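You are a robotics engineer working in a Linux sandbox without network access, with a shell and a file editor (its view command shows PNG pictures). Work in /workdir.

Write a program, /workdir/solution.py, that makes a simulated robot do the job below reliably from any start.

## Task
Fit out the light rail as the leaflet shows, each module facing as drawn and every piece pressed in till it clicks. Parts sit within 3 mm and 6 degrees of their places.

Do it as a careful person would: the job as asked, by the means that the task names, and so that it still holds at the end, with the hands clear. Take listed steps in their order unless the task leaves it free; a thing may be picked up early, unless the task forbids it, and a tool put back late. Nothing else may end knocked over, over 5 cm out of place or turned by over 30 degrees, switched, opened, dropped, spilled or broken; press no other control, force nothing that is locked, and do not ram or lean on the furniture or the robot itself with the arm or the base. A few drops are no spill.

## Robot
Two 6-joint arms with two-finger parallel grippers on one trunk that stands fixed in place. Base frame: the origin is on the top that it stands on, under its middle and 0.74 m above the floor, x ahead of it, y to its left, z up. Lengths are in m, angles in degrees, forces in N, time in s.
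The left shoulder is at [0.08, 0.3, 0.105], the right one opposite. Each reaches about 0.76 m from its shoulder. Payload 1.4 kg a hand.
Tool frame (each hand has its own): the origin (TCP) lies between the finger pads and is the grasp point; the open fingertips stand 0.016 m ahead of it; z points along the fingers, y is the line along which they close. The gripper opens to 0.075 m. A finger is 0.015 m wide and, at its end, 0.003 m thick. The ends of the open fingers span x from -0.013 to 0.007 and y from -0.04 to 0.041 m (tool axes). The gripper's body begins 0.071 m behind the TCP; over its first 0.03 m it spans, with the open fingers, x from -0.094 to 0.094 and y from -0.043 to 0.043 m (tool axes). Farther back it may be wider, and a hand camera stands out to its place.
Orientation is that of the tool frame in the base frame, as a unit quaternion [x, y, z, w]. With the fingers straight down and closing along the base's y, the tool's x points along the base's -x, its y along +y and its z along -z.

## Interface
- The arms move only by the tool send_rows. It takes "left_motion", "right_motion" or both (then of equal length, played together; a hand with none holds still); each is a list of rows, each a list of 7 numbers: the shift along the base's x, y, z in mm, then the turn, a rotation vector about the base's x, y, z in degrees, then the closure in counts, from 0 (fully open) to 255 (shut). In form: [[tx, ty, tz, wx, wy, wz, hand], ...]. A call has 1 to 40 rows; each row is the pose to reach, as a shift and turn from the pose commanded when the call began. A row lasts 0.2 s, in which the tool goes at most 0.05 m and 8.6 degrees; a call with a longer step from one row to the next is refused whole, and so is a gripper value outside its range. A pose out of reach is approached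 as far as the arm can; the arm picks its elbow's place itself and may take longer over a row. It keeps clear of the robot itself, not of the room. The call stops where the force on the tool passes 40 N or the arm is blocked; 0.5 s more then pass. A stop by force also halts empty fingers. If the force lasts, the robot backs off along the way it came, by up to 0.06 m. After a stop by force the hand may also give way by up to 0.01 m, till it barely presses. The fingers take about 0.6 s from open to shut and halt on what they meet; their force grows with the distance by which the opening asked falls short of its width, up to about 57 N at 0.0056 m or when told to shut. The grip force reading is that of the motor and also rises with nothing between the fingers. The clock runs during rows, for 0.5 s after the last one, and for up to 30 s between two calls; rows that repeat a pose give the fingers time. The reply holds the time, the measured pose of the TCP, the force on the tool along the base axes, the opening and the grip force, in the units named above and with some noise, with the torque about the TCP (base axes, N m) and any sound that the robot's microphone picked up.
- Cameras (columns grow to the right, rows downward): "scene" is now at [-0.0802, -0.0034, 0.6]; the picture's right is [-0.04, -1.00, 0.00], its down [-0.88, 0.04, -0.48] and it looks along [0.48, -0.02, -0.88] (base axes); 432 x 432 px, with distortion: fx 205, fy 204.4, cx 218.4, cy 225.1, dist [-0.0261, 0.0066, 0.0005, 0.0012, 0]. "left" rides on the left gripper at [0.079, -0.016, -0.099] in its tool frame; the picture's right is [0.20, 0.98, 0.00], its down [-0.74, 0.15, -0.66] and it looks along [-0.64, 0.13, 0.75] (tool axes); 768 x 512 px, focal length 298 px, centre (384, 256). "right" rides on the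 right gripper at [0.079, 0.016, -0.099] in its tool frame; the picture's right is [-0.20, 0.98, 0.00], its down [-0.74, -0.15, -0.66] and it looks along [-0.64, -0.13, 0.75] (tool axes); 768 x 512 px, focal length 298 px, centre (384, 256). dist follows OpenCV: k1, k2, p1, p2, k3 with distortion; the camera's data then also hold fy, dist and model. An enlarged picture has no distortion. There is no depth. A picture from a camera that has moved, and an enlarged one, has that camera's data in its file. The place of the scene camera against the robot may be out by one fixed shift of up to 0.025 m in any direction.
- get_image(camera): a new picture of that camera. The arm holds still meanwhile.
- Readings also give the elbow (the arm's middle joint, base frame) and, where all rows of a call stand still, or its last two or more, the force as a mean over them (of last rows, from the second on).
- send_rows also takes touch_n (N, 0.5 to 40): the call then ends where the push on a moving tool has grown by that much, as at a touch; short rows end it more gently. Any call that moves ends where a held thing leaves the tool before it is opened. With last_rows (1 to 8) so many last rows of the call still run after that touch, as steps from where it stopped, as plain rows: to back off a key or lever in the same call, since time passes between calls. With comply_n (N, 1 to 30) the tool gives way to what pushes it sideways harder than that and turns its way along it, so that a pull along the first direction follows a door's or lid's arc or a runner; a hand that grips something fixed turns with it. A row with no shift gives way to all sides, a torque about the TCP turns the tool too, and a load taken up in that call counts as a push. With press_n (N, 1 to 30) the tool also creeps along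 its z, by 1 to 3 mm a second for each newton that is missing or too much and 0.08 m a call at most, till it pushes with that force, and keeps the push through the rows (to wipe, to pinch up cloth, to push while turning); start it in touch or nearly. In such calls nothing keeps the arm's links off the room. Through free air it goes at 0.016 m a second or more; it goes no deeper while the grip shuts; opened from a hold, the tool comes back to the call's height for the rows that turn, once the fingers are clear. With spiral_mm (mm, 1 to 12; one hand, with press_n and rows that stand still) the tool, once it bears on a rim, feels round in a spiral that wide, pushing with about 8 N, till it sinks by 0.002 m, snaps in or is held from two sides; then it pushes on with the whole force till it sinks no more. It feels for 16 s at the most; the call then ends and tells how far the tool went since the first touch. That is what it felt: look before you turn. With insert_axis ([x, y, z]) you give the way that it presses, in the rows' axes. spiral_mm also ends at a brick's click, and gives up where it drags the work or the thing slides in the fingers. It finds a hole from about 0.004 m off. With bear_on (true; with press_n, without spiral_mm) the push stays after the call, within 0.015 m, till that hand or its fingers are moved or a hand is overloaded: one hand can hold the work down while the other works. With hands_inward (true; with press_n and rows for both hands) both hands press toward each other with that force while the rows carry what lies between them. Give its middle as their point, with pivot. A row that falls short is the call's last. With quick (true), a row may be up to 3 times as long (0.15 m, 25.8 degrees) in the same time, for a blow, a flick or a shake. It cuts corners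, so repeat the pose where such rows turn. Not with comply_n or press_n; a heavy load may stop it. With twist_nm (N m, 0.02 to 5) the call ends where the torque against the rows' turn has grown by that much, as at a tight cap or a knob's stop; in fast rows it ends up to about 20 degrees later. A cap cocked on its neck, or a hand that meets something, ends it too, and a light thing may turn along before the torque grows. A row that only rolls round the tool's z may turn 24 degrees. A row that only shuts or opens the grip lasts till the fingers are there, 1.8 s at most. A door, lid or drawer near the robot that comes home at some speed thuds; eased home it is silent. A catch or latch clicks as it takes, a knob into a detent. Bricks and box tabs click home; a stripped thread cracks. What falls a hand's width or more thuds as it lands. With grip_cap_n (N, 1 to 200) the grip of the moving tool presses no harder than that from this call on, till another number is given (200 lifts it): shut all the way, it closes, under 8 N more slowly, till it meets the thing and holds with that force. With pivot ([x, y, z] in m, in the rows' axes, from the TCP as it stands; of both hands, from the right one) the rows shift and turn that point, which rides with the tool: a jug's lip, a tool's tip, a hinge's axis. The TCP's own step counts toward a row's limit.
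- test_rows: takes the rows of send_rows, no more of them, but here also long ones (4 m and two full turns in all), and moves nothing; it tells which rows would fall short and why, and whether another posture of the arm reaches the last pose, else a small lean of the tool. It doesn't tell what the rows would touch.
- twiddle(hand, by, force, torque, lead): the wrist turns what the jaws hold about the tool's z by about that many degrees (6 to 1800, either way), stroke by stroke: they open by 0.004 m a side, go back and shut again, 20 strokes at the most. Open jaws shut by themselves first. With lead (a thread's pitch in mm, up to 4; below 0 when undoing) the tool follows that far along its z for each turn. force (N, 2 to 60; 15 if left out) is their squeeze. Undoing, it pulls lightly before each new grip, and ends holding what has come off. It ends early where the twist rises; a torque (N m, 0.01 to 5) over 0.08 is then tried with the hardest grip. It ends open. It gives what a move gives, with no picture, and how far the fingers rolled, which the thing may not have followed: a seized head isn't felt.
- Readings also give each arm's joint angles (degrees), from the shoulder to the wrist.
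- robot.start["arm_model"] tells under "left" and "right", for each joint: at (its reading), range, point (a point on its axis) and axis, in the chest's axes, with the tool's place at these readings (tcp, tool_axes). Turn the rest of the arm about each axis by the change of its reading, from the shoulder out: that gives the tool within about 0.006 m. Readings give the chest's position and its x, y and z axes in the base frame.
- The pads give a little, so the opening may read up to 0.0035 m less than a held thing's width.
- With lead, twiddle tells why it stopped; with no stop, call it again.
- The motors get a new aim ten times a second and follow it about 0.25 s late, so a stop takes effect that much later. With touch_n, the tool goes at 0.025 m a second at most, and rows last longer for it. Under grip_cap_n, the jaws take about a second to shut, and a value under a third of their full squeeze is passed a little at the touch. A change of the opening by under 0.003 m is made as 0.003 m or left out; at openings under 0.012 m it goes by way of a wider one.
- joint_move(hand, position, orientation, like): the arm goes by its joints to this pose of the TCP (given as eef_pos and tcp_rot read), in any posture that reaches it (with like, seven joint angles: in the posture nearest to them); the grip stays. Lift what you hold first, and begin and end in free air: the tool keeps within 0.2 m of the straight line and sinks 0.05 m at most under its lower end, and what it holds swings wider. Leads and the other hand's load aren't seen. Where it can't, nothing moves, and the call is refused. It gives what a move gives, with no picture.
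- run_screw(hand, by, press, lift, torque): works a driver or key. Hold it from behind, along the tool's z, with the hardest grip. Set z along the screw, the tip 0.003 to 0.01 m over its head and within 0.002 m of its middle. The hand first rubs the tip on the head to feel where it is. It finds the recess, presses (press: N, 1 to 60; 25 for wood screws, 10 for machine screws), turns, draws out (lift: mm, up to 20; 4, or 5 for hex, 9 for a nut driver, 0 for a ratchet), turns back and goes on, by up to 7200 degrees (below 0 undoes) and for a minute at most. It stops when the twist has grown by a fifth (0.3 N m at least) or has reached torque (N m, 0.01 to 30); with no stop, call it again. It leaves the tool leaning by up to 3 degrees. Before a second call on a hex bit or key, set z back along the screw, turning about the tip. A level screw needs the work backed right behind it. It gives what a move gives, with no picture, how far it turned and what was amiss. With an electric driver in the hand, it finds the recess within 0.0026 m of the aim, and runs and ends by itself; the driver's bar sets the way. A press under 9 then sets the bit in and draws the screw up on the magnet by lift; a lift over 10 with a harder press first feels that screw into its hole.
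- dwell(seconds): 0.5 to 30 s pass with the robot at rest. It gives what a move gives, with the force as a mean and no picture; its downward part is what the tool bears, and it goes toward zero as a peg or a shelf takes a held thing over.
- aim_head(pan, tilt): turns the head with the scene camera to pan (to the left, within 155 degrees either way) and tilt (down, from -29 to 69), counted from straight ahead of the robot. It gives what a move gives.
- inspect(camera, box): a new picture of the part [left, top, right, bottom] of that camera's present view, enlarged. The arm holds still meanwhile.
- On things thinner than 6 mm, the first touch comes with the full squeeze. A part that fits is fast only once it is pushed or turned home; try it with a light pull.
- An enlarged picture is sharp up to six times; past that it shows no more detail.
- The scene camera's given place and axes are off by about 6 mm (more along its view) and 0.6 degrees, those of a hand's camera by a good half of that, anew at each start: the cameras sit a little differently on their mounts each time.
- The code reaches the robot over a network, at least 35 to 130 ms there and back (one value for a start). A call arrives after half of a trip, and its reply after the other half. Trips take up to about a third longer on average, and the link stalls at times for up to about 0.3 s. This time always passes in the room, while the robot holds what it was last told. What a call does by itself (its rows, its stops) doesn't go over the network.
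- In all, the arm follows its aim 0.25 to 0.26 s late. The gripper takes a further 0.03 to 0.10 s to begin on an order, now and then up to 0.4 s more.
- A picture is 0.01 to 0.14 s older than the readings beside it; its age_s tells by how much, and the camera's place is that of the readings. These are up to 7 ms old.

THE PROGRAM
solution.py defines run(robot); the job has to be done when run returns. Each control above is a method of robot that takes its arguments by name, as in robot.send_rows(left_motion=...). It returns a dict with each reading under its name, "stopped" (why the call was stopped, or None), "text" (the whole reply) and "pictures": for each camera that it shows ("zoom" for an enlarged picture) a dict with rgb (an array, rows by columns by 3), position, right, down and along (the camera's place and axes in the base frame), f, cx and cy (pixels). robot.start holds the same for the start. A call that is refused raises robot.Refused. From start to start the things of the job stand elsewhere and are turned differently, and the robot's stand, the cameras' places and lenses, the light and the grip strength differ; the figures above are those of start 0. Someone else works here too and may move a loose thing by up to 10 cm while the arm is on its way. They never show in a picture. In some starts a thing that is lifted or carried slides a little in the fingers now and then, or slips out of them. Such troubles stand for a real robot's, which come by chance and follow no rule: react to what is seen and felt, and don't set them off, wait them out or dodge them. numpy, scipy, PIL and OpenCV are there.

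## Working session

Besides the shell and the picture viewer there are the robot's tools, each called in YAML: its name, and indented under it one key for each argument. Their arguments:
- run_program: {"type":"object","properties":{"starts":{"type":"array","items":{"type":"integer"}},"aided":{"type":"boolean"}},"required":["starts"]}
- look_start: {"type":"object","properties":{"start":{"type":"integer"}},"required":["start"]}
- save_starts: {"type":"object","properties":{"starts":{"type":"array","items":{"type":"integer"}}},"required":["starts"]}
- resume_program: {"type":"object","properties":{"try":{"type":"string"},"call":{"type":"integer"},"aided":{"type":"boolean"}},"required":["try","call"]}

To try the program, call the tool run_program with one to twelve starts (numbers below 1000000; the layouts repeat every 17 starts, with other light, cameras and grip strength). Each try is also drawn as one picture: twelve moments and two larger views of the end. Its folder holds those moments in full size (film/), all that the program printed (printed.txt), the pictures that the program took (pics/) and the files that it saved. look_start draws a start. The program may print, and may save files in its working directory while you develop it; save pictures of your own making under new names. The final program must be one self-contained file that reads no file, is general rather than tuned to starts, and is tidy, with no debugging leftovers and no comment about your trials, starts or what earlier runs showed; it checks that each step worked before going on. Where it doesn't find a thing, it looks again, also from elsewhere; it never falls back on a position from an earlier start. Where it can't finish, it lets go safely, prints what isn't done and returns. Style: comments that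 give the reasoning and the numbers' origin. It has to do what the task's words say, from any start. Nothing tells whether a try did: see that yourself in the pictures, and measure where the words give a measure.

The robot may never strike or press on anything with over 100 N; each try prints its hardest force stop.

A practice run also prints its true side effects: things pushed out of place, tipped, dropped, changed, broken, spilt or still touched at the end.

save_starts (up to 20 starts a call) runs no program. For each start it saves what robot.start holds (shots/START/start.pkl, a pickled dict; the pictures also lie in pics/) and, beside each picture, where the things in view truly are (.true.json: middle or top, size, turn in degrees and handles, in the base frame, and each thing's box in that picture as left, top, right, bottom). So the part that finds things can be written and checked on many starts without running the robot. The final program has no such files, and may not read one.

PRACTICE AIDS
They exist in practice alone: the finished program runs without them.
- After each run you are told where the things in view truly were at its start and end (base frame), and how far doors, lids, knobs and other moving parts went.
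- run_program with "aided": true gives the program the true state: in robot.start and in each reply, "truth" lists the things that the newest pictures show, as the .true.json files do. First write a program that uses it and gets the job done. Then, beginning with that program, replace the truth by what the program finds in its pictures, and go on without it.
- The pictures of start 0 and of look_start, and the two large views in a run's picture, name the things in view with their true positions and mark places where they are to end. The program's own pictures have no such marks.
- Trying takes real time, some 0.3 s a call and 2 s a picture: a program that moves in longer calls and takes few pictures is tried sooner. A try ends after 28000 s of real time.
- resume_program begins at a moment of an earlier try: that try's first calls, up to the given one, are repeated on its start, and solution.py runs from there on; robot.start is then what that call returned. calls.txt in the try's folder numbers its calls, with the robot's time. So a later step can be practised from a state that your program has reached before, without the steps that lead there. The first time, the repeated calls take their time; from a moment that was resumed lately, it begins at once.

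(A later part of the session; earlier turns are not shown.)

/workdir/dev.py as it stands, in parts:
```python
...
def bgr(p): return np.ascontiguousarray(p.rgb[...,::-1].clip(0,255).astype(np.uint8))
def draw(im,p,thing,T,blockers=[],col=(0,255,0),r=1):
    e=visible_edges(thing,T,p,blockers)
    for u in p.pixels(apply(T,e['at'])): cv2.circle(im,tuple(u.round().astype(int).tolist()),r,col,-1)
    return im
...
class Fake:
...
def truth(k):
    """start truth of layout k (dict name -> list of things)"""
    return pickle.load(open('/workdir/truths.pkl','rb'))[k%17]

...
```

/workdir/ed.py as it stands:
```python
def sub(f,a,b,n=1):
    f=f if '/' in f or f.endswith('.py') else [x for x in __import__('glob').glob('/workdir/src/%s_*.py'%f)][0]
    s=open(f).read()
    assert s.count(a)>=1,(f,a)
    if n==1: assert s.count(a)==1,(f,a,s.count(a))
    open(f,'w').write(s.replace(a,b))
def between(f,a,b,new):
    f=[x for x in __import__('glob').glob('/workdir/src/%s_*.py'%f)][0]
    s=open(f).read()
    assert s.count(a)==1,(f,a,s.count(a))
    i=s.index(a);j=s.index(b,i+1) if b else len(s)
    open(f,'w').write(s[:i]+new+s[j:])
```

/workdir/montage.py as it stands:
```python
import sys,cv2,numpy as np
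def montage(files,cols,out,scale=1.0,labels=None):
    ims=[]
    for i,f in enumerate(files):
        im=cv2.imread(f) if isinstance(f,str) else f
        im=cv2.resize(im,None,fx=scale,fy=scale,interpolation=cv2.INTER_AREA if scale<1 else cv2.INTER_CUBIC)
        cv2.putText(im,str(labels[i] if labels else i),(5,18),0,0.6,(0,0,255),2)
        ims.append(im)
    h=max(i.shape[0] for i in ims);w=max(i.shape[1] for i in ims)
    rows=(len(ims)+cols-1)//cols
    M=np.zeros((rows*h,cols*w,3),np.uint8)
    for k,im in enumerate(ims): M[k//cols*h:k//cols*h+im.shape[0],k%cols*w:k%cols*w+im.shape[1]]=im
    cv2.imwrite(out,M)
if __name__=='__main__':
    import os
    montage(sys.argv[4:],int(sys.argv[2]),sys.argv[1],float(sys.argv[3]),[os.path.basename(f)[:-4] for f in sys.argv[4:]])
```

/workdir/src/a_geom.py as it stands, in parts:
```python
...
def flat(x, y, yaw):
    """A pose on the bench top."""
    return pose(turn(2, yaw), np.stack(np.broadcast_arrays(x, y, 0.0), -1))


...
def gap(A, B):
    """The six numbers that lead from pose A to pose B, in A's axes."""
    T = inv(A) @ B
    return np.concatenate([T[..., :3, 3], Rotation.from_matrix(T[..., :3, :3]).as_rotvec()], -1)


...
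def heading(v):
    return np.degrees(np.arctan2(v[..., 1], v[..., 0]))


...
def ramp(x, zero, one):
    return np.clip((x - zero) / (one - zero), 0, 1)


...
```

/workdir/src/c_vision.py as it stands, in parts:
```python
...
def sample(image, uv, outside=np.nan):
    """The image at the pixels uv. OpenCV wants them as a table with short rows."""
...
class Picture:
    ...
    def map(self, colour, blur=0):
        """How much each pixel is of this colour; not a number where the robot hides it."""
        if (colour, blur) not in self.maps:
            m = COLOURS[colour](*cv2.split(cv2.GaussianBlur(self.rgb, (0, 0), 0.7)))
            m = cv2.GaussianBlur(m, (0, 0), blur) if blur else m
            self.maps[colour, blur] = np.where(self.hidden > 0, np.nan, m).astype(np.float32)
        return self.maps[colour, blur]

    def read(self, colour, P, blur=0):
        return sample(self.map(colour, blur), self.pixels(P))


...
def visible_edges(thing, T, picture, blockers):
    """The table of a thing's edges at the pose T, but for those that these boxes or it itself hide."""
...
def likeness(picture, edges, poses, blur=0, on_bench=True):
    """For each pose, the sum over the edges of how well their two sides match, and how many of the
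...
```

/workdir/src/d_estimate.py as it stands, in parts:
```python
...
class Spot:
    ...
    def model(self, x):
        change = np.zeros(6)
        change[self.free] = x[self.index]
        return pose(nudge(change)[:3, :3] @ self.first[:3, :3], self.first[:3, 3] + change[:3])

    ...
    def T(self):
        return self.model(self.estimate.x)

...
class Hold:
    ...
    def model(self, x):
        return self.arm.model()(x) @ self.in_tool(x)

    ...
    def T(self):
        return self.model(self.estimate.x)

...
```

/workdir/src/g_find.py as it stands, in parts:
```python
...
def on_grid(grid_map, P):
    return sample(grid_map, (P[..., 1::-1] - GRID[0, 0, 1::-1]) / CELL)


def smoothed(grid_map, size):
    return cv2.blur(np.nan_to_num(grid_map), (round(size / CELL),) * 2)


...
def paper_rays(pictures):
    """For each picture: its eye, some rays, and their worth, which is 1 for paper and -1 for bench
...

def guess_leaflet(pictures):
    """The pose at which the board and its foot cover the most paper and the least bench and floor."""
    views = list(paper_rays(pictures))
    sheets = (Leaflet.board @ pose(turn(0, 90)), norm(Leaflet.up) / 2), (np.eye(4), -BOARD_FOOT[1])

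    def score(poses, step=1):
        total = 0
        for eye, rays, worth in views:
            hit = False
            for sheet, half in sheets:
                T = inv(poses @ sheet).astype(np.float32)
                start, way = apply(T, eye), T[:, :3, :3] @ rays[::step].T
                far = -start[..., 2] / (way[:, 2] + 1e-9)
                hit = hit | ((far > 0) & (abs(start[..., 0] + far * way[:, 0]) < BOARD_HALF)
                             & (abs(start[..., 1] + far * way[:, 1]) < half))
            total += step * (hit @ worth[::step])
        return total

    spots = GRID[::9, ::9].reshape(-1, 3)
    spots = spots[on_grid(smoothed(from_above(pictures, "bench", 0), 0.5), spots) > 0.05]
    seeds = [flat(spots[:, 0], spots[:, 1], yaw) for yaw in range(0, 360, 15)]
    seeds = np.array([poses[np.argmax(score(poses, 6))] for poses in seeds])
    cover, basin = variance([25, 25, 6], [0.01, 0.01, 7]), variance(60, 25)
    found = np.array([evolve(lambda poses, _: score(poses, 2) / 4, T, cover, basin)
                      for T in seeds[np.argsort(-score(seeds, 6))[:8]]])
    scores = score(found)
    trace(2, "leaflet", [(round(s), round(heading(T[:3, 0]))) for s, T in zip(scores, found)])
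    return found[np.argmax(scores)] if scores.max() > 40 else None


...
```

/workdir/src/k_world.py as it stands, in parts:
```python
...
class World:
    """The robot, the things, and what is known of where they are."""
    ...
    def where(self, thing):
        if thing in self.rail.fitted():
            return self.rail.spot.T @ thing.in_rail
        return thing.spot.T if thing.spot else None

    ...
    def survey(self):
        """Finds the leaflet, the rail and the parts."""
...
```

```bash
cd /workdir && cat dev.py; ls runs | tail -90 | tr '\n' ' '; sed -n 1150,1246p solution.py; head -40 runs/048_start171/calls.txt; ls runs/048_start171/pics | head -40
```

```text
# offline helpers
import glob,pickle,sys,time,json,os
from montage import montage
for _f in sorted(glob.glob(os.environ.get('SRC','/workdir/src')+'/[a-z]_*.py')): exec(compile(open(_f).read(),_f,'exec'))
np.set_printoptions(precision=4,suppress=True,linewidth=170)
def bgr(p): return np.ascontiguousarray(p.rgb[...,::-1].clip(0,255).astype(np.uint8))
def draw(im,p,thing,T,blockers=[],col=(0,255,0),r=1):
    e=visible_edges(thing,T,p,blockers)
    for u in p.pixels(apply(T,e['at'])): cv2.circle(im,tuple(u.round().astype(int).tolist()),r,col,-1)
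    return im
exec(open('/workdir/exp_common.py').read())
def _fmt(x): return '[%s | %s]'%(' '.join('%.2f'%v for v in x[:3]*1000),' '.join('%.2f'%v for v in np.degrees(x[3:])))

def load_replay(d):
    out=[]
    with open(d+'/replay.pkl','rb') as f:
        while True:
            try: out.append(pickle.load(f))
            except Exception: break
    return out
def decoded(r):
    r=dict(r)
    if isinstance(r.get('pictures'),dict): r['pictures']={k:{**v,'rgb':cv2.imdecode(v['rgb'],1)} for k,v in r['pictures'].items()}
    return r
class Diverged(BaseException): pass
class Fake:
    fake=1
    class Refused(Exception): pass
    def __init__(s,d,stop=None): s.log=load_replay(d);s.start=decoded(s.log[0][2]);s.k=0;s.stop=stop
    def __getattr__(s,name):
        def f(**a):
            s.k+=1
            if s.k>=len(s.log) or s.log[s.k][0]!=name or s.k==s.stop: raise Diverged('call %d %s'%(s.k,name))
            if 'refused' in s.log[s.k][2]: raise s.Refused(s.log[s.k][2]['refused'])
            return decoded(s.log[s.k][2])
        return f

import re
def truth(k):
    """start truth of layout k (dict name -> list of things)"""
    return pickle.load(open('/workdir/truths.pkl','rb'))[k%17]

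def survey_data(k,hands=True):
    """replays the recorded survey of layout k: world, head tiles, hand pictures"""
    d=glob.glob(f'/workdir/runs/0[12][90]_start{k+17}')[0]
    w=World(Fake(d));H=[]
    for a in w.arms: a.send(a.steps([[a.q[0],-8,68,85,0,0],[50*SIDE[a.side],-8,68,85,0,0]]))
    P=[w.masked(p) for p in w.head.sweep()]
    def views():
        for a in w.arms:
            s=SIDE[a.side]
            for sw,ro in ((90,90),(45,90),(0,90),(-45,90),(-45,0),(0,0),(45,0),(45,-90),(0,-90),(50,0)):
                a.send(a.steps([[sw*s,-8,68,85,0,ro*s]]))
                if sw!=50: yield a,w.masked(a.look(),a)
    return w,P,views()

def true_world(k,seed=0):
    """a world filled from the truth of layout k"""
    w,P,V=survey_data(k);R,L,bench,_=pickle.load(open('/workdir/lay.pkl','rb'))[k]
    tr=truth(k);tl=[t for t in tr if 'leaf' in t['name']]
    w.leaflet.spot=Spot(w.estimate,flat(*tl[0]['centre'][:2],tl[0]['yaw']) if tl else L)
    w.rail.spot=Spot(w.estimate,R@pose(turn(2,0 if k in (0,1,7) else 180)))
    w.bench=(smoothed(ramp(bench,0.3,0.7),0.1)>0.4).astype(np.float32)
    caps=[t for t in tr if 'cap' in t['name']]
    for part in w.parts:
        t=caps.pop() if part.is_cap else [t for t in tr if t['name'].split()[0]==part.name.split()[0]][0]
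        part.spot=Spot(w.estimate,part.resting(ON_END[0],*t['centre'][:2],t['yaw']) if part.is_cap else part.resting(UPRIGHT,*t['centre'][:2],t['yaw']))
    return w
035_start69 036_start69 037_start70 037_start74 037_start75 037_start78 038_start88 038_start90 038_start91 039_start92 039_start93 039_start95 039_start96 040_start96 041_start85 041_start86 041_start94 041_start98 042_start104 042_start106 042_start108 042_start114 042_start116 042_start117 043_start119 043_start120 043_start121 043_start122 043_start123 043_start124 044_start125 044_start126 044_start127 044_start128 044_start129 044_start130 045_start127 046_start131 046_start132 046_start133 046_start134 046_start135 046_start136 046_start137 046_start138 047_start139 047_start140 047_start141 047_start142 047_start143 047_start144 047_start145 047_start146 047_start147 047_start148 047_start149 047_start154 048_start150 048_start151 048_start152 048_start153 048_start155 048_start156 048_start162 048_start171 049_start151 049_start157 049_start158 049_start159 049_start160 049_start161 049_start162 049_start163 050_start200 050_start201 050_start202 050_start203 050_start204 050_start205 050_start206 050_start207 050_start208 051_start209 051_start210 051_start211 051_start212 051_start213 051_start214 051_start215 051_start216     def relax(self):
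        """Brings the command back to where the arm is, so that it presses on nothing."""
        self.send(np.linspace(self.sent, self.q, 3 + int(abs(self.q - self.sent).max() / 2))[1:])

    def grip(self, width):
        """Sets the opening; zero is the full squeeze."""
        if width != self.asked:
            self.asked = width
            self.send([self.sent] * 2)


# ------------------------------------------------------------------ the head

PAN_AXIS = np.array([-0.16, 0, 0.6])


class Head:
    """The scene camera on its pan and tilt."""

    def __init__(self, link, estimate):
        self.link, self.estimate = link, estimate
        self.lens = link.readings["pictures"]["scene"]
        # The stated errors: one shift of up to 25 mm, and the camera's seat on the head.
        self.shift_errors = estimate.add([0.012] * 3)
        self.mount_errors = estimate.add(spread([3, 3, 5], 0.4))

    def look(self, pan, elevation, half_angle):
        """An enlarged picture, centred so many degrees below the horizon."""
        tilt = min(elevation, 69)
        if norm(np.subtract(self.link.readings["head pan, tilt"], (pan, tilt))) > 0.5:
            self.link.call("aim_head", pan=float(pan), tilt=float(tilt))
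        f, size = self.lens["f"], len(self.lens["rgb"])
        half = min(f * np.tan(np.radians(half_angle)), size / 2 - 12)
        row = min(self.lens["cy"] + f * np.tan(np.radians(elevation - tilt)), size - half)
        box = np.array([self.lens["cx"], row] * 2) + half * np.array([-1, -1, 1, 1])
        reply = self.link.call("inspect", camera="scene", box=box.astype(int).tolist())
        picture = Picture(reply["pictures"]["zoom"])
        given = picture.T
        picture.camera, picture.index = self, np.r_[self.shift_errors, self.mount_errors]
        picture.model = lambda x: shift(*x[self.shift_errors]) @ given @ nudge(x[self.mount_errors])
        picture.T = picture.model(self.estimate.x)
        return picture

    def look_at(self, point, radius):
        way = point - PAN_AXIS
        out = norm(way[:2]) - 0.082          # the camera sits so far ahead of the pan axis
        return self.look(np.clip(heading(way), -150, 150), np.degrees(np.arctan2(-way[2], out)),
                         max(np.degrees(np.arctan2(radius, np.hypot(out, way[2]))), 9))

    def sweep(self):
        """Pictures that cover the bench as far as the arms reach."""
        return [self.look(*tile, 27) for tile in ((-75, 53), (-25, 53), (0, 88), (25, 53), (75, 53))]


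# ------------------------------------------------------------------ finding things anywhere

CELL = 0.005
GRID = np.stack(np.broadcast_arrays(np.arange(-0.35, 0.95, CELL)[:, None],
                                    np.arange(-0.95, 0.95, CELL), 0.0), -1)
REACH = np.min([norm(GRID - foot[:3, 3]) for foot in FEET.values()], 0)     # from the nearer arm's foot


def from_above(pictures, colour, height):
    """A colour's map, laid on a level plane; not a number where no picture shows that plane."""
    maps = np.array([picture.read(colour, GRID + height * Z) for picture in pictures])
    seen = np.isfinite(maps).sum(0)
    return (np.nansum(maps, 0) / np.where(seen, seen, np.nan)).astype(np.float32)


def on_grid(grid_map, P):
    return sample(grid_map, (P[..., 1::-1] - GRID[0, 0, 1::-1]) / CELL)


def smoothed(grid_map, size):
    return cv2.blur(np.nan_to_num(grid_map), (round(size / CELL),) * 2)


def bench_map(pictures):
    """1 on the bench top, which is convex. The thin blue legs of other benches are left out."""
    blue = (smoothed(from_above(pictures, "bench", 0), 0.06) > 0.85).astype(np.uint8)
    _, labels, stats, _ = cv2.connectedComponentsWithStats(cv2.dilate(blue, np.ones((33, 33))))
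    top = cv2.dilate(blue * (labels == 1 + np.argmax(stats[1:, cv2.CC_STAT_AREA])), np.ones((9, 9)))
    return cv2.fillConvexPoly(np.zeros(blue.shape, np.float32), cv2.convexHull(cv2.findNonZero(top)), 1)


def paper_rays(pictures):
    """For each picture: its eye, some rays, and their worth, which is 1 for paper and -1 for bench
    or floor. The floor is a yellower white than the paper, and there is more of it."""
    draw, views, tints = np.random.default_rng(0), [], []
    for picture in pictures:
        uv = draw.uniform(1, len(picture.rgb) - 2, (2500, 2))
        rays = np.c_[(uv - picture.centre) / picture.f, np.ones(len(uv))] @ picture.T[:3, :3].T
        (r, g, b), bench = sample(picture.rgb, uv).T, sample(picture.map("bench"), uv)
        tint, bright = b / (r + 5), (np.minimum(r, g) > 80) & (g > 0.8 * r)
        views.append((picture.eye, rays, bench, tint, bright))
        tints.append(tint[bright & (bench < 0.1)])
    floor = np.nanmedian(np.concatenate(tints))
1 2.1 s aim_head
2 2.2 s inspect
3 4.0 s aim_head
4 4.1 s inspect
5 5.5 s aim_head
6 5.7 s inspect
7 7.1 s aim_head
8 7.2 s inspect
9 9.0 s aim_head
10 9.1 s inspect
11 13.4 s send_rows
12 17.7 s send_rows
13 20.6 s aim_head
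14 20.7 s inspect
15 22.4 s aim_head
16 22.5 s inspect
17 24.0 s aim_head
18 24.1 s inspect
19 25.5 s aim_head
20 25.7 s inspect
21 27.4 s aim_head
22 27.5 s inspect
23 36.0 s aim_head
24 36.1 s inspect
25 38.1 s aim_head
26 38.2 s inspect
27 40.0 s aim_head
28 40.2 s inspect
29 42.0 s aim_head
30 42.1 s inspect
31 43.5 s aim_head
32 43.6 s inspect
33 45.0 s aim_head
34 45.2 s inspect
35 47.5 s aim_head
36 47.6 s inspect
37 49.3 s aim_head
38 49.4 s inspect
39 51.1 s aim_head
40 51.2 s inspect
000_left.json
000_left.png
000_right.json
000_right.png
000_scene.json
000_scene.png
002_zoom.json
002_zoom.png
004_zoom.json
004_zoom.png
007_zoom.json
007_zoom.png
009_zoom.json
009_zoom.png
011_zoom.json
011_zoom.png
017_zoom.json
017_zoom.png
019_zoom.json
019_zoom.png
021_zoom.json
021_zoom.png
023_zoom.json
023_zoom.png
026_zoom.json
026_zoom.png
029_zoom.json
029_zoom.png
031_zoom.json
031_zoom.png
033_zoom.json
033_zoom.png
036_zoom.json
036_zoom.png
038_zoom.json
038_zoom.png
040_zoom.json
040_zoom.png
043_zoom.json
043_zoom.png
```

```bash
cd /workdir; cat ed.py; df -h /workdir | tail -1; free -m; nproc
```

```text
def sub(f,a,b,n=1):
    f=f if '/' in f or f.endswith('.py') else [x for x in __import__('glob').glob('/workdir/src/%s_*.py'%f)][0]
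    s=open(f).read()
    assert s.count(a)>=1,(f,a)
    if n==1: assert s.count(a)==1,(f,a,s.count(a))
    open(f,'w').write(s.replace(a,b))
def between(f,a,b,new):
    f=[x for x in __import__('glob').glob('/workdir/src/%s_*.py'%f)][0]
    s=open(f).read()
    assert s.count(a)==1,(f,a,s.count(a))
    i=s.index(a);j=s.index(b,i+1) if b else len(s)
    open(f,'w').write(s[:i]+new+s[j:])
/dev/vda        252G   26G   56G  32% /
               total        used        free      shared  buff/cache   available
Mem:            3984         418        1345          13        2493        3566
Swap:              0           0           0
2
```

```bash
cd /workdir && cat > leafev.py <<'E'
# python leafev.py 046 047 : the leaflet's estimate against the truth, as the survey goes
exec(open('/workdir/dev.py').read())
LEVEL=0;tilt=lambda T:0
trace=lambda *a,**k:None
def off(w,tl):
    if not w.leaflet.spot: return 'none'
    E=w.leaflet.spot.T;yaw=tl['yaw']+round((heading(E[:3,0])-tl['yaw'])/90)*90;Tr=flat(*tl['centre'][:2],yaw);g=gap(Tr,E)
    return '%5.0f %4.0f %4.0f'%(g[0]*1000,g[1]*1000,np.degrees(g[5]))
class Stop(BaseException): pass
for d in sorted(sum([glob.glob('/workdir/runs/%s*'%a) for a in sys.argv[1:]],[])):
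    k=int(d.split('start')[1])%17
    try: fake=Fake(d)
    except Exception: continue
    tl=[t for t in truth(k) if 'leaf' in t['name']]
    for _,_,r in fake.log[:80]:
        if not tl: tl=[t for t in r.get('truth',[]) if 'leaf' in t['name']]
    if not tl: print(d,k,'no truth');continue
    tl=tl[0];w=World(fake);out=[]
    fl,fp,fa=w.find_leaflet,w.find_parts,w.find_arrow
    def a(p): fl(p);out.append('guess '+off(w,tl))
    def b(p):
        out.append('head '+off(w,tl))
        if os.environ.get('HEAD'): raise Stop
        fp(p)
    def c(): out.append('end '+off(w,tl));raise Stop
    w.find_leaflet,w.find_parts,w.find_arrow=a,b,c
    try: w.survey()
    except Stop: pass
    except Diverged as e: out.append(str(e))
    print(d.split('/')[-1],'L%d'%k,np.round(tl['centre'][:2],2),' | '.join(out),flush=True)
E
export OMP_NUM_THREADS=1; (timeout 560 python leafev.py 046 047 > /tmp/a.txt 2>&1 & timeout 560 python leafev.py 048 049 > /tmp/b.txt 2>&1; wait); cat /tmp/a.txt /tmp/b.txt
```

```text
046_start131 L12 [ 0.56 -0.01] guess    17    8   -0 | head    15   19    0 | end     5    1    0
046_start132 L13 [0.57 0.01] guess    21   -4    0 | head    18   -0    0 | end     2   -4    0
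046_start133 L14 [0.55 0.38] guess   -20   -4    3 | head   -19    3    1 | head    -5   -4    1 | head    -6   -3    1 | head    -6   -3    1 | end    -6   -3    1
046_start134 L15 [ 0.56 -0.02] guess     1   14    1 | head     5   16    0 | end     1   -0    0
046_start135 L16 [ 0.53 -0.05] guess    -7   -3    3 | head    -6    1    1 | end    -4   10    1
046_start136 L0 [0.27 0.54] guess   -17   16   -1 | head   -28   16   -0 | head    -8    8   -0 | head    -8    8   -0 | head    -8    8   -0 | end    -8   10   -0
046_start137 L1 [0.3  0.51] guess    77  -10    0 | head    41    3   -1 | end    20   -5   -1
046_start138 L2 [ 0.55 -0.24] guess    11    1   -1 | head    12    6    0 | head     2    1    0 | head     2    3   -0 | end     2    3   -0
047_start139 L3 [ 0.63 -0.03] guess     3   20    1 | head     3   23   -1 | call 49 send_rows
047_start140 L4 [ 0.54 -0.04] guess   -11   15    1 | head   -11   20   -1 | end    -1    9   -1
047_start141 L5 [ 0.54 -0.09] guess     2   -8   -0 | head     1    2    1 | end     3   -4    1
047_start142 L6 [ 0.57 -0.06] guess     5    3    0 | head     5    3    0 | head     5    3    0 | head     5    3    0 | head     5    3    0 | end     5    3    0
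/workdir/runs/047_start143 7 no truth
047_start144 L8 [ 0.63 -0.02] guess    15   -1    2 | head    15    2   -1 | end    11   -5   -1
047_start145 L9 [0.64 0.06] guess   -11    6   -0 | head    -5   18    1 | call 50 send_rows
047_start146 L10 [ 0.59 -0.27] guess    10   -8   -3 | head     6   -9   -0 | head     4   -4   -0 | head     4   -4   -0 | head     4   -4   -0 | end     4   -4   -0
047_start147 L11 [ 0.58 -0.02] guess     5    4   -2 | head     5    4   -2 | head     5    4   -2 | end     5    4   -2
047_start148 L12 [ 0.56 -0.01] guess    -3  -17    1 | head     2  -14    0 | end    -1   -6    0
047_start149 L13 [0.57 0.01] guess    -8   -5   -0 | head    -9    2   -0 | end    -5    3   -0
047_start154 L1 [0.3  0.51] guess     1  -20   -1 | head    -7  -12   -1 | end     3   -1   -0
048_start150 L14 [0.55 0.38] guess    24    0    2 | head    23    3   -0 | head     9    2   -0 | head     8    3   -0 | head     8    3   -0 | end     8    3   -0
048_start151 L15 [ 0.56 -0.02] guess    11   17   -0 | head    11   21   -0 | end     3    3   -0
048_start152 L16 [ 0.53 -0.05] guess    -6   10    1 | head   -10   21    0 | end    -3   13    0
048_start153 L0 [0.27 0.54] guess    20    3   -5 | head     5    8   -1 | end    -2   11   -1
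048_start155 L2 [ 0.55 -0.24] guess    -4   22   -1 | head    -1   14   -1 | head    -0   -3   -1 | head    -0   -1   -1 | end    -0   -1   -1
048_start156 L3 [ 0.63 -0.03] guess     7   -3    3 | head    12   -8    1 | end    -5   -5    0
048_start162 L9 [0.64 0.06] guess    18    1    0 | head    10    5   -1 | end     7    3   -1
048_start171 L1 [0.3  0.51] guess    72   -1    1 | head    73   14   -1 | end    75    7   -1
049_start151 L15 [ 0.56 -0.02] guess    12   15    0 | head    12   21   -0 | end     4    3   -0
049_start157 L4 [ 0.54 -0.04] guess    -3   12   -1 | head    -2   19   -1 | end     4    2   -1
049_start158 L5 [ 0.54 -0.09] guess    -8    3   -1 | head    -6    7    0 | end     6  -10    0
049_start159 L6 [ 0.57 -0.06] guess     5   30   -0 | head     5   30   -0 | head     5   30   -0 | head     5   30   -0 | head     5   30   -0 | end     5   30   -0
049_start160 L7 [-0.14 -0.29] guess     0   17   -2 | head    -3   23   -1 | head    -4   23   -1 | head    -4   23   -1 | head    -4   23   -1 | end    -4   23   -1
049_start161 L8 [ 0.63 -0.02] guess    -7  -16    1 | head    -9   -5   -0 | end    -0   -6   -0
049_start162 L9 [0.64 0.06] guess    22   -1    0 | head    11    5   -1 | end     6    3   -1
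049_start163 L10 [ 0.59 -0.27] guess     1   -6   -1 | head     4   -6    0 | head     1   -2    0 | head     2   -2    0 | head     2   -2    0 | end     2   -2    0
```

```bash
cd /workdir && cat > leafv.py <<'E'
exec(open('/workdir/dev.py').read())
LEVEL=0;tilt=lambda T:0
trace=lambda *a,**k:None
class Stop(BaseException): pass
d='/workdir/runs/'+sys.argv[1];k=int(d.split('start')[1])%17
fake=Fake(d);tl=[t for t in truth(k) if 'leaf' in t['name']][0];w=World(fake);P=[]
om=w.masked
def m(p): P.append(om(p));return p
w.masked=m
def c(): raise Stop
w.find_arrow=c
try: w.survey()
except Stop: pass
E=w.leaflet.spot.T;yaw=tl['yaw']+round((heading(E[:3,0])-tl['yaw'])/90)*90;Tr=flat(*tl['centre'][:2],yaw)
ims=[]
for p in P:
    p.T=p.model(w.estimate.x)
    if likeness(p,visible_edges(w.leaflet,Tr,p,[]),Tr[None])[1][0]<25: continue
    im=bgr(p);im[p.hidden>0]=im[p.hidden>0]*0.75
    draw(im,p,w.leaflet,Tr,col=(0,200,0),r=3);draw(im,p,w.leaflet,E,col=(0,0,255),r=2)
    ims.append(cv2.resize(im,(int(im.shape[1]*450/im.shape[0]),450),interpolation=cv2.INTER_AREA))
rows=[];row=[]
for im in ims:
    if sum(i.shape[1] for i in row)+im.shape[1]>1850: rows.append(row);row=[]
    row.append(im)
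rows.append(row)
out=np.vstack([np.hstack(r+[np.zeros((450,1850-sum(i.shape[1] for i in r),3),np.uint8)]) for r in rows])
cv2.imwrite(sys.argv[2],out);print(out.shape)
E
export OMP_NUM_THREADS=1; python leafv.py 048_start171 v/leaf171.png
```

```text
(1800, 1850, 3)
```

View /workdir/v/leaf171.png

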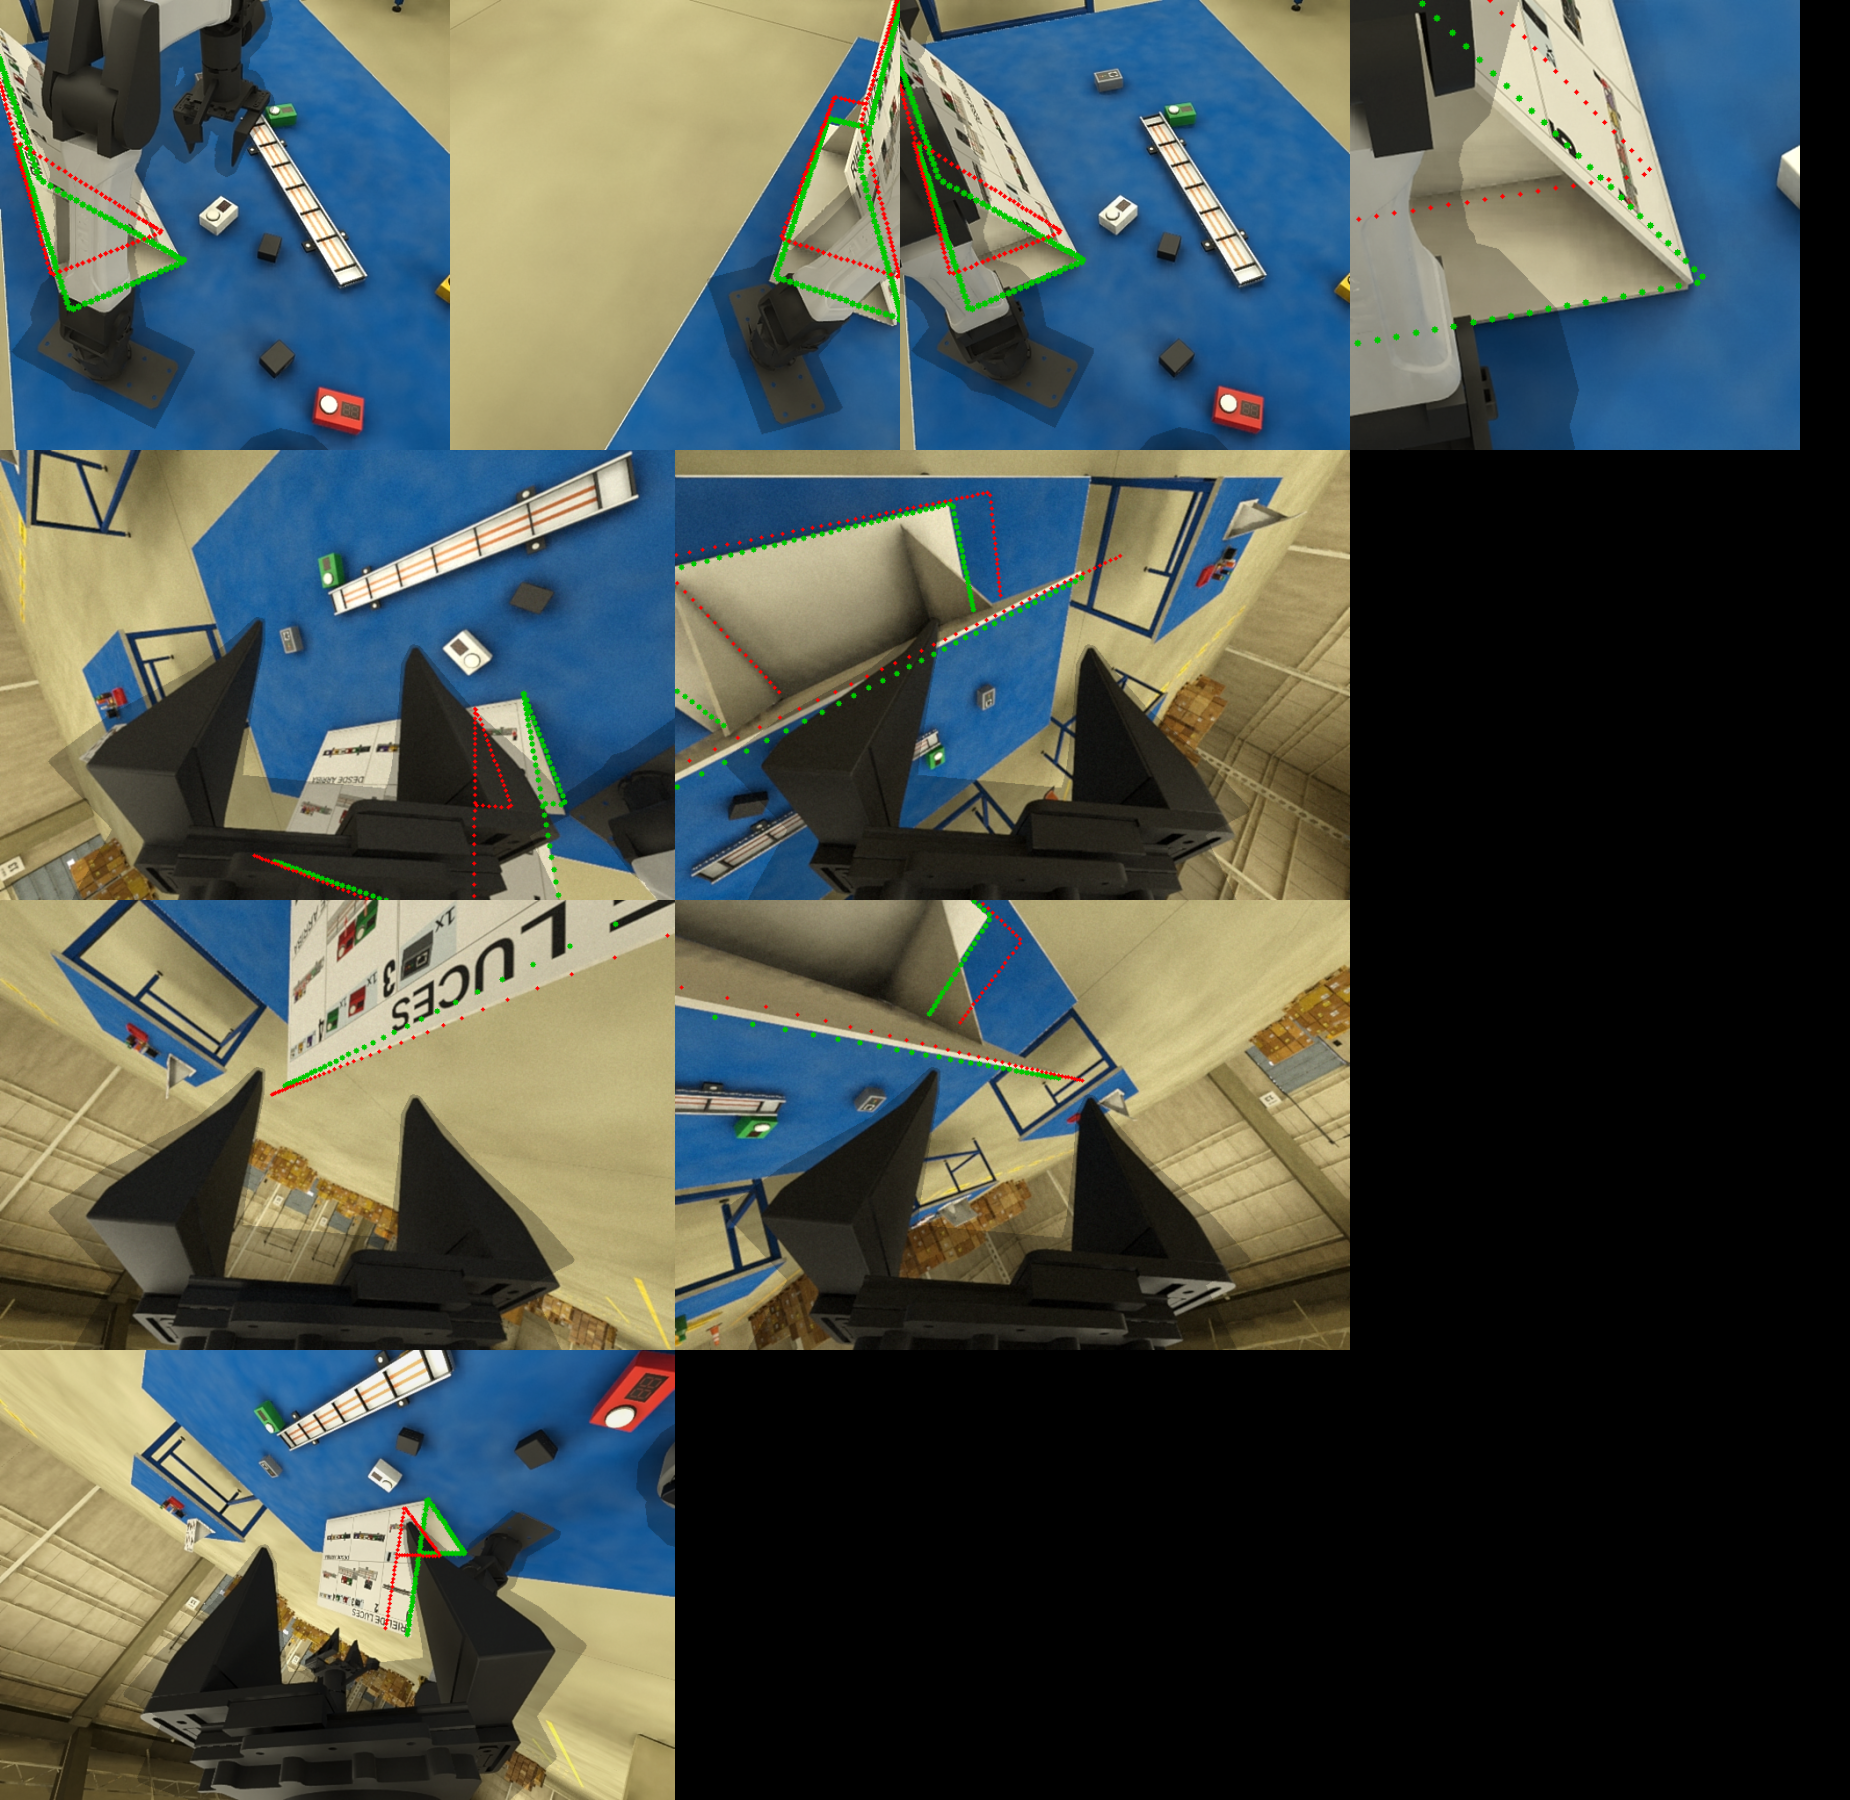

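```bash
cd /workdir && diff -rq src bak/src_r049; cat > /tmp/e1.py <<'E'
from ed import *
between('g','def paper_rays(pictures):','def guess_leaflet','''def paper_rays(pictures, bench_top):
    """For each picture: its eye, some rays, and their worth, which is 1 for paper and -1 for bench
    or floor. The floor is a yellower white than the paper, and there is more of it. Paper in the
    shade is as yellow, but whatever shows in front of the bench can't be floor."""
    draw, views, tints, inside = np.random.default_rng(0), [], [], smoothed(bench_top, 0.11)
    for picture in pictures:
        uv = draw.uniform(1, len(picture.rgb) - 2, (2500, 2))
        rays = np.c_[(uv - picture.centre) / picture.f, np.ones(len(uv))] @ picture.T[:3, :3].T
        (r, g, b), bench = sample(picture.rgb, uv).T, sample(picture.map("bench"), uv)
        tint, bright = b / (r + 5), (np.minimum(r, g) > 80) & (g > 0.8 * r)
        on_top = on_grid(inside, picture.eye - rays * picture.eye[2] / np.minimum(rays[:, 2:], -0.01)) > 0.99
        views.append((picture.eye, rays, bench, np.where(on_top, np.inf, tint), bright))
        tints.append(tint[bright & (bench < 0.1)])
    floor = np.nanmedian(np.concatenate(tints))
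    for eye, rays, bench, tint, bright in views:
        worth = np.nan_to_num(bright * (1 - bench) * (2 * ramp(tint / floor, 1.08, 1.2) - 1) - bench)
        telling = abs(worth) > 0.3
        yield eye[None].astype(np.float32), rays[telling].astype(np.float32), worth[telling]


''')
sub('g','def guess_leaflet(pictures):','def guess_leaflet(pictures, bench_top):')
sub('g','list(paper_rays(pictures))','list(paper_rays(pictures, bench_top))')
sub('k','guess_leaflet(pictures)','guess_leaflet(pictures, self.bench)')
E
PYTHONPATH=. python /tmp/e1.py; grep -n "def ramp" -A4 src/a_geom.py; export OMP_NUM_THREADS=1 HEAD=1; (timeout 560 python leafev.py 046 047 043 > /tmp/a.txt 2>&1 & timeout 560 python leafev.py 048 049 044 > /tmp/b.txt 2>&1; wait); cat /tmp/a.txt /tmp/b.txt | sort -k2,2V
```

```text
88:def ramp(x, zero, one):
89-    return np.clip((x - zero) / (one - zero), 0, 1)
90-
91-
92-def line(a, b, n):
/workdir/runs/047_start143 7 no truth
043_start119 L0 [0.27 0.54] guess     3    4   -4 | head    -4   13   -1
046_start136 L0 [0.27 0.54] guess   -17   14   -1 | head   -28   16   -0
048_start153 L0 [0.27 0.54] guess    22    2   -4 | head     6    7   -1
043_start120 L1 [0.3  0.51] guess   -20  -10    0 | head     3    6   -2
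046_start137 L1 [0.3  0.51] guess     5  -12   -1 | head    21    4   -1
047_start154 L1 [0.3  0.51] guess     1  -21    0 | head    -7  -13   -1
048_start171 L1 [0.3  0.51] guess   -14   -4    1 | head   -14   -4    1
043_start121 L2 [ 0.55 -0.24] guess   -11   -2   -0 | head   -12    3   -0
046_start138 L2 [ 0.55 -0.24] guess    10   -2    0 | head    11    5    0
048_start155 L2 [ 0.55 -0.24] guess    -4   20    0 | head    -1   14   -1
043_start122 L3 [ 0.63 -0.03] guess    18   18    1 | head    21   10    0
047_start139 L3 [ 0.63 -0.03] guess     2   22    0 | head     3   23   -1
048_start156 L3 [ 0.63 -0.03] guess     6   -0    3 | head    12   -8    1
043_start123 L4 [ 0.54 -0.04] guess   -17   -8    0 | head   -20    3   -1
047_start140 L4 [ 0.54 -0.04] guess   -11   15    0 | head   -11   20   -1
049_start157 L4 [ 0.54 -0.04] guess    -3   12   -1 | head    -2   19   -1
043_start124 L5 [ 0.54 -0.09] guess    -6    8    1 | head    -5    6    1
047_start141 L5 [ 0.54 -0.09] guess     2  -10    1 | head     0    1    1
049_start158 L5 [ 0.54 -0.09] guess    -8    3   -0 | head    -6    7    0
044_start125 L6 [ 0.57 -0.06] guess   -20    4    1 | head   -20    4    1
047_start142 L6 [ 0.57 -0.06] guess     4    6    1 | head     4    6    1
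049_start159 L6 [ 0.57 -0.06] guess     6   25   -1 | head     6   25   -1
044_start126 L7 [-0.14 -0.29] guess   -33   11   -3 | head   -34   22   -1
049_start160 L7 [-0.14 -0.29] guess    -3   17   -3 | head    -6   23   -1
044_start127 L8 [ 0.63 -0.02] guess    -1   -3    2 | head     9  -10    0
047_start144 L8 [ 0.63 -0.02] guess    15    3    1 | head    15    3   -1
049_start161 L8 [ 0.63 -0.02] guess    -5  -18    1 | head    -9   -6   -0
044_start128 L9 [0.64 0.06] guess     6   -5    1 | head     8    4    0
047_start145 L9 [0.64 0.06] guess    -8    4    0 | head    -5   18    1
048_start162 L9 [0.64 0.06] guess    19    1   -0 | head    10    6   -1
049_start162 L9 [0.64 0.06] guess    20   -1   -0 | head    10    5   -1
044_start129 L10 [ 0.59 -0.27] guess    17  -18    0 | head    13  -13   -0
047_start146 L10 [ 0.59 -0.27] guess    11   -7   -3 | head     6   -9   -0
049_start163 L10 [ 0.59 -0.27] guess     2   -3   -0 | head     4   -5    0
044_start130 L11 [ 0.58 -0.02] guess    -2   -6   -1 | head    -2   -6   -1
047_start147 L11 [ 0.58 -0.02] guess     7    6   -0 | head     7    6   -0
046_start131 L12 [ 0.56 -0.01] guess    16    8    1 | head    15   19    0
047_start148 L12 [ 0.56 -0.01] guess    -2  -18    1 | head     2  -14    0
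046_start132 L13 [0.57 0.01] guess    21   -4    0 | head    18   -0    1
047_start149 L13 [0.57 0.01] guess    -9   -5    1 | head   -10    2   -0
046_start133 L14 [0.55 0.38] guess   -19   -4    2 | head   -19    3    1
048_start150 L14 [0.55 0.38] guess    22    3    2 | head    23    3   -0
046_start134 L15 [ 0.56 -0.02] guess    -2   14    0 | head     4   16    0
048_start151 L15 [ 0.56 -0.02] guess    10   15   -0 | head    11   21   -0
049_start151 L15 [ 0.56 -0.02] guess    10   16    1 | head    11   21   -0
046_start135 L16 [ 0.53 -0.05] guess    -7   -0    3 | head    -6    2    1
048_start152 L16 [ 0.53 -0.05] guess    -6    8    1 | head   -10   21    0
```

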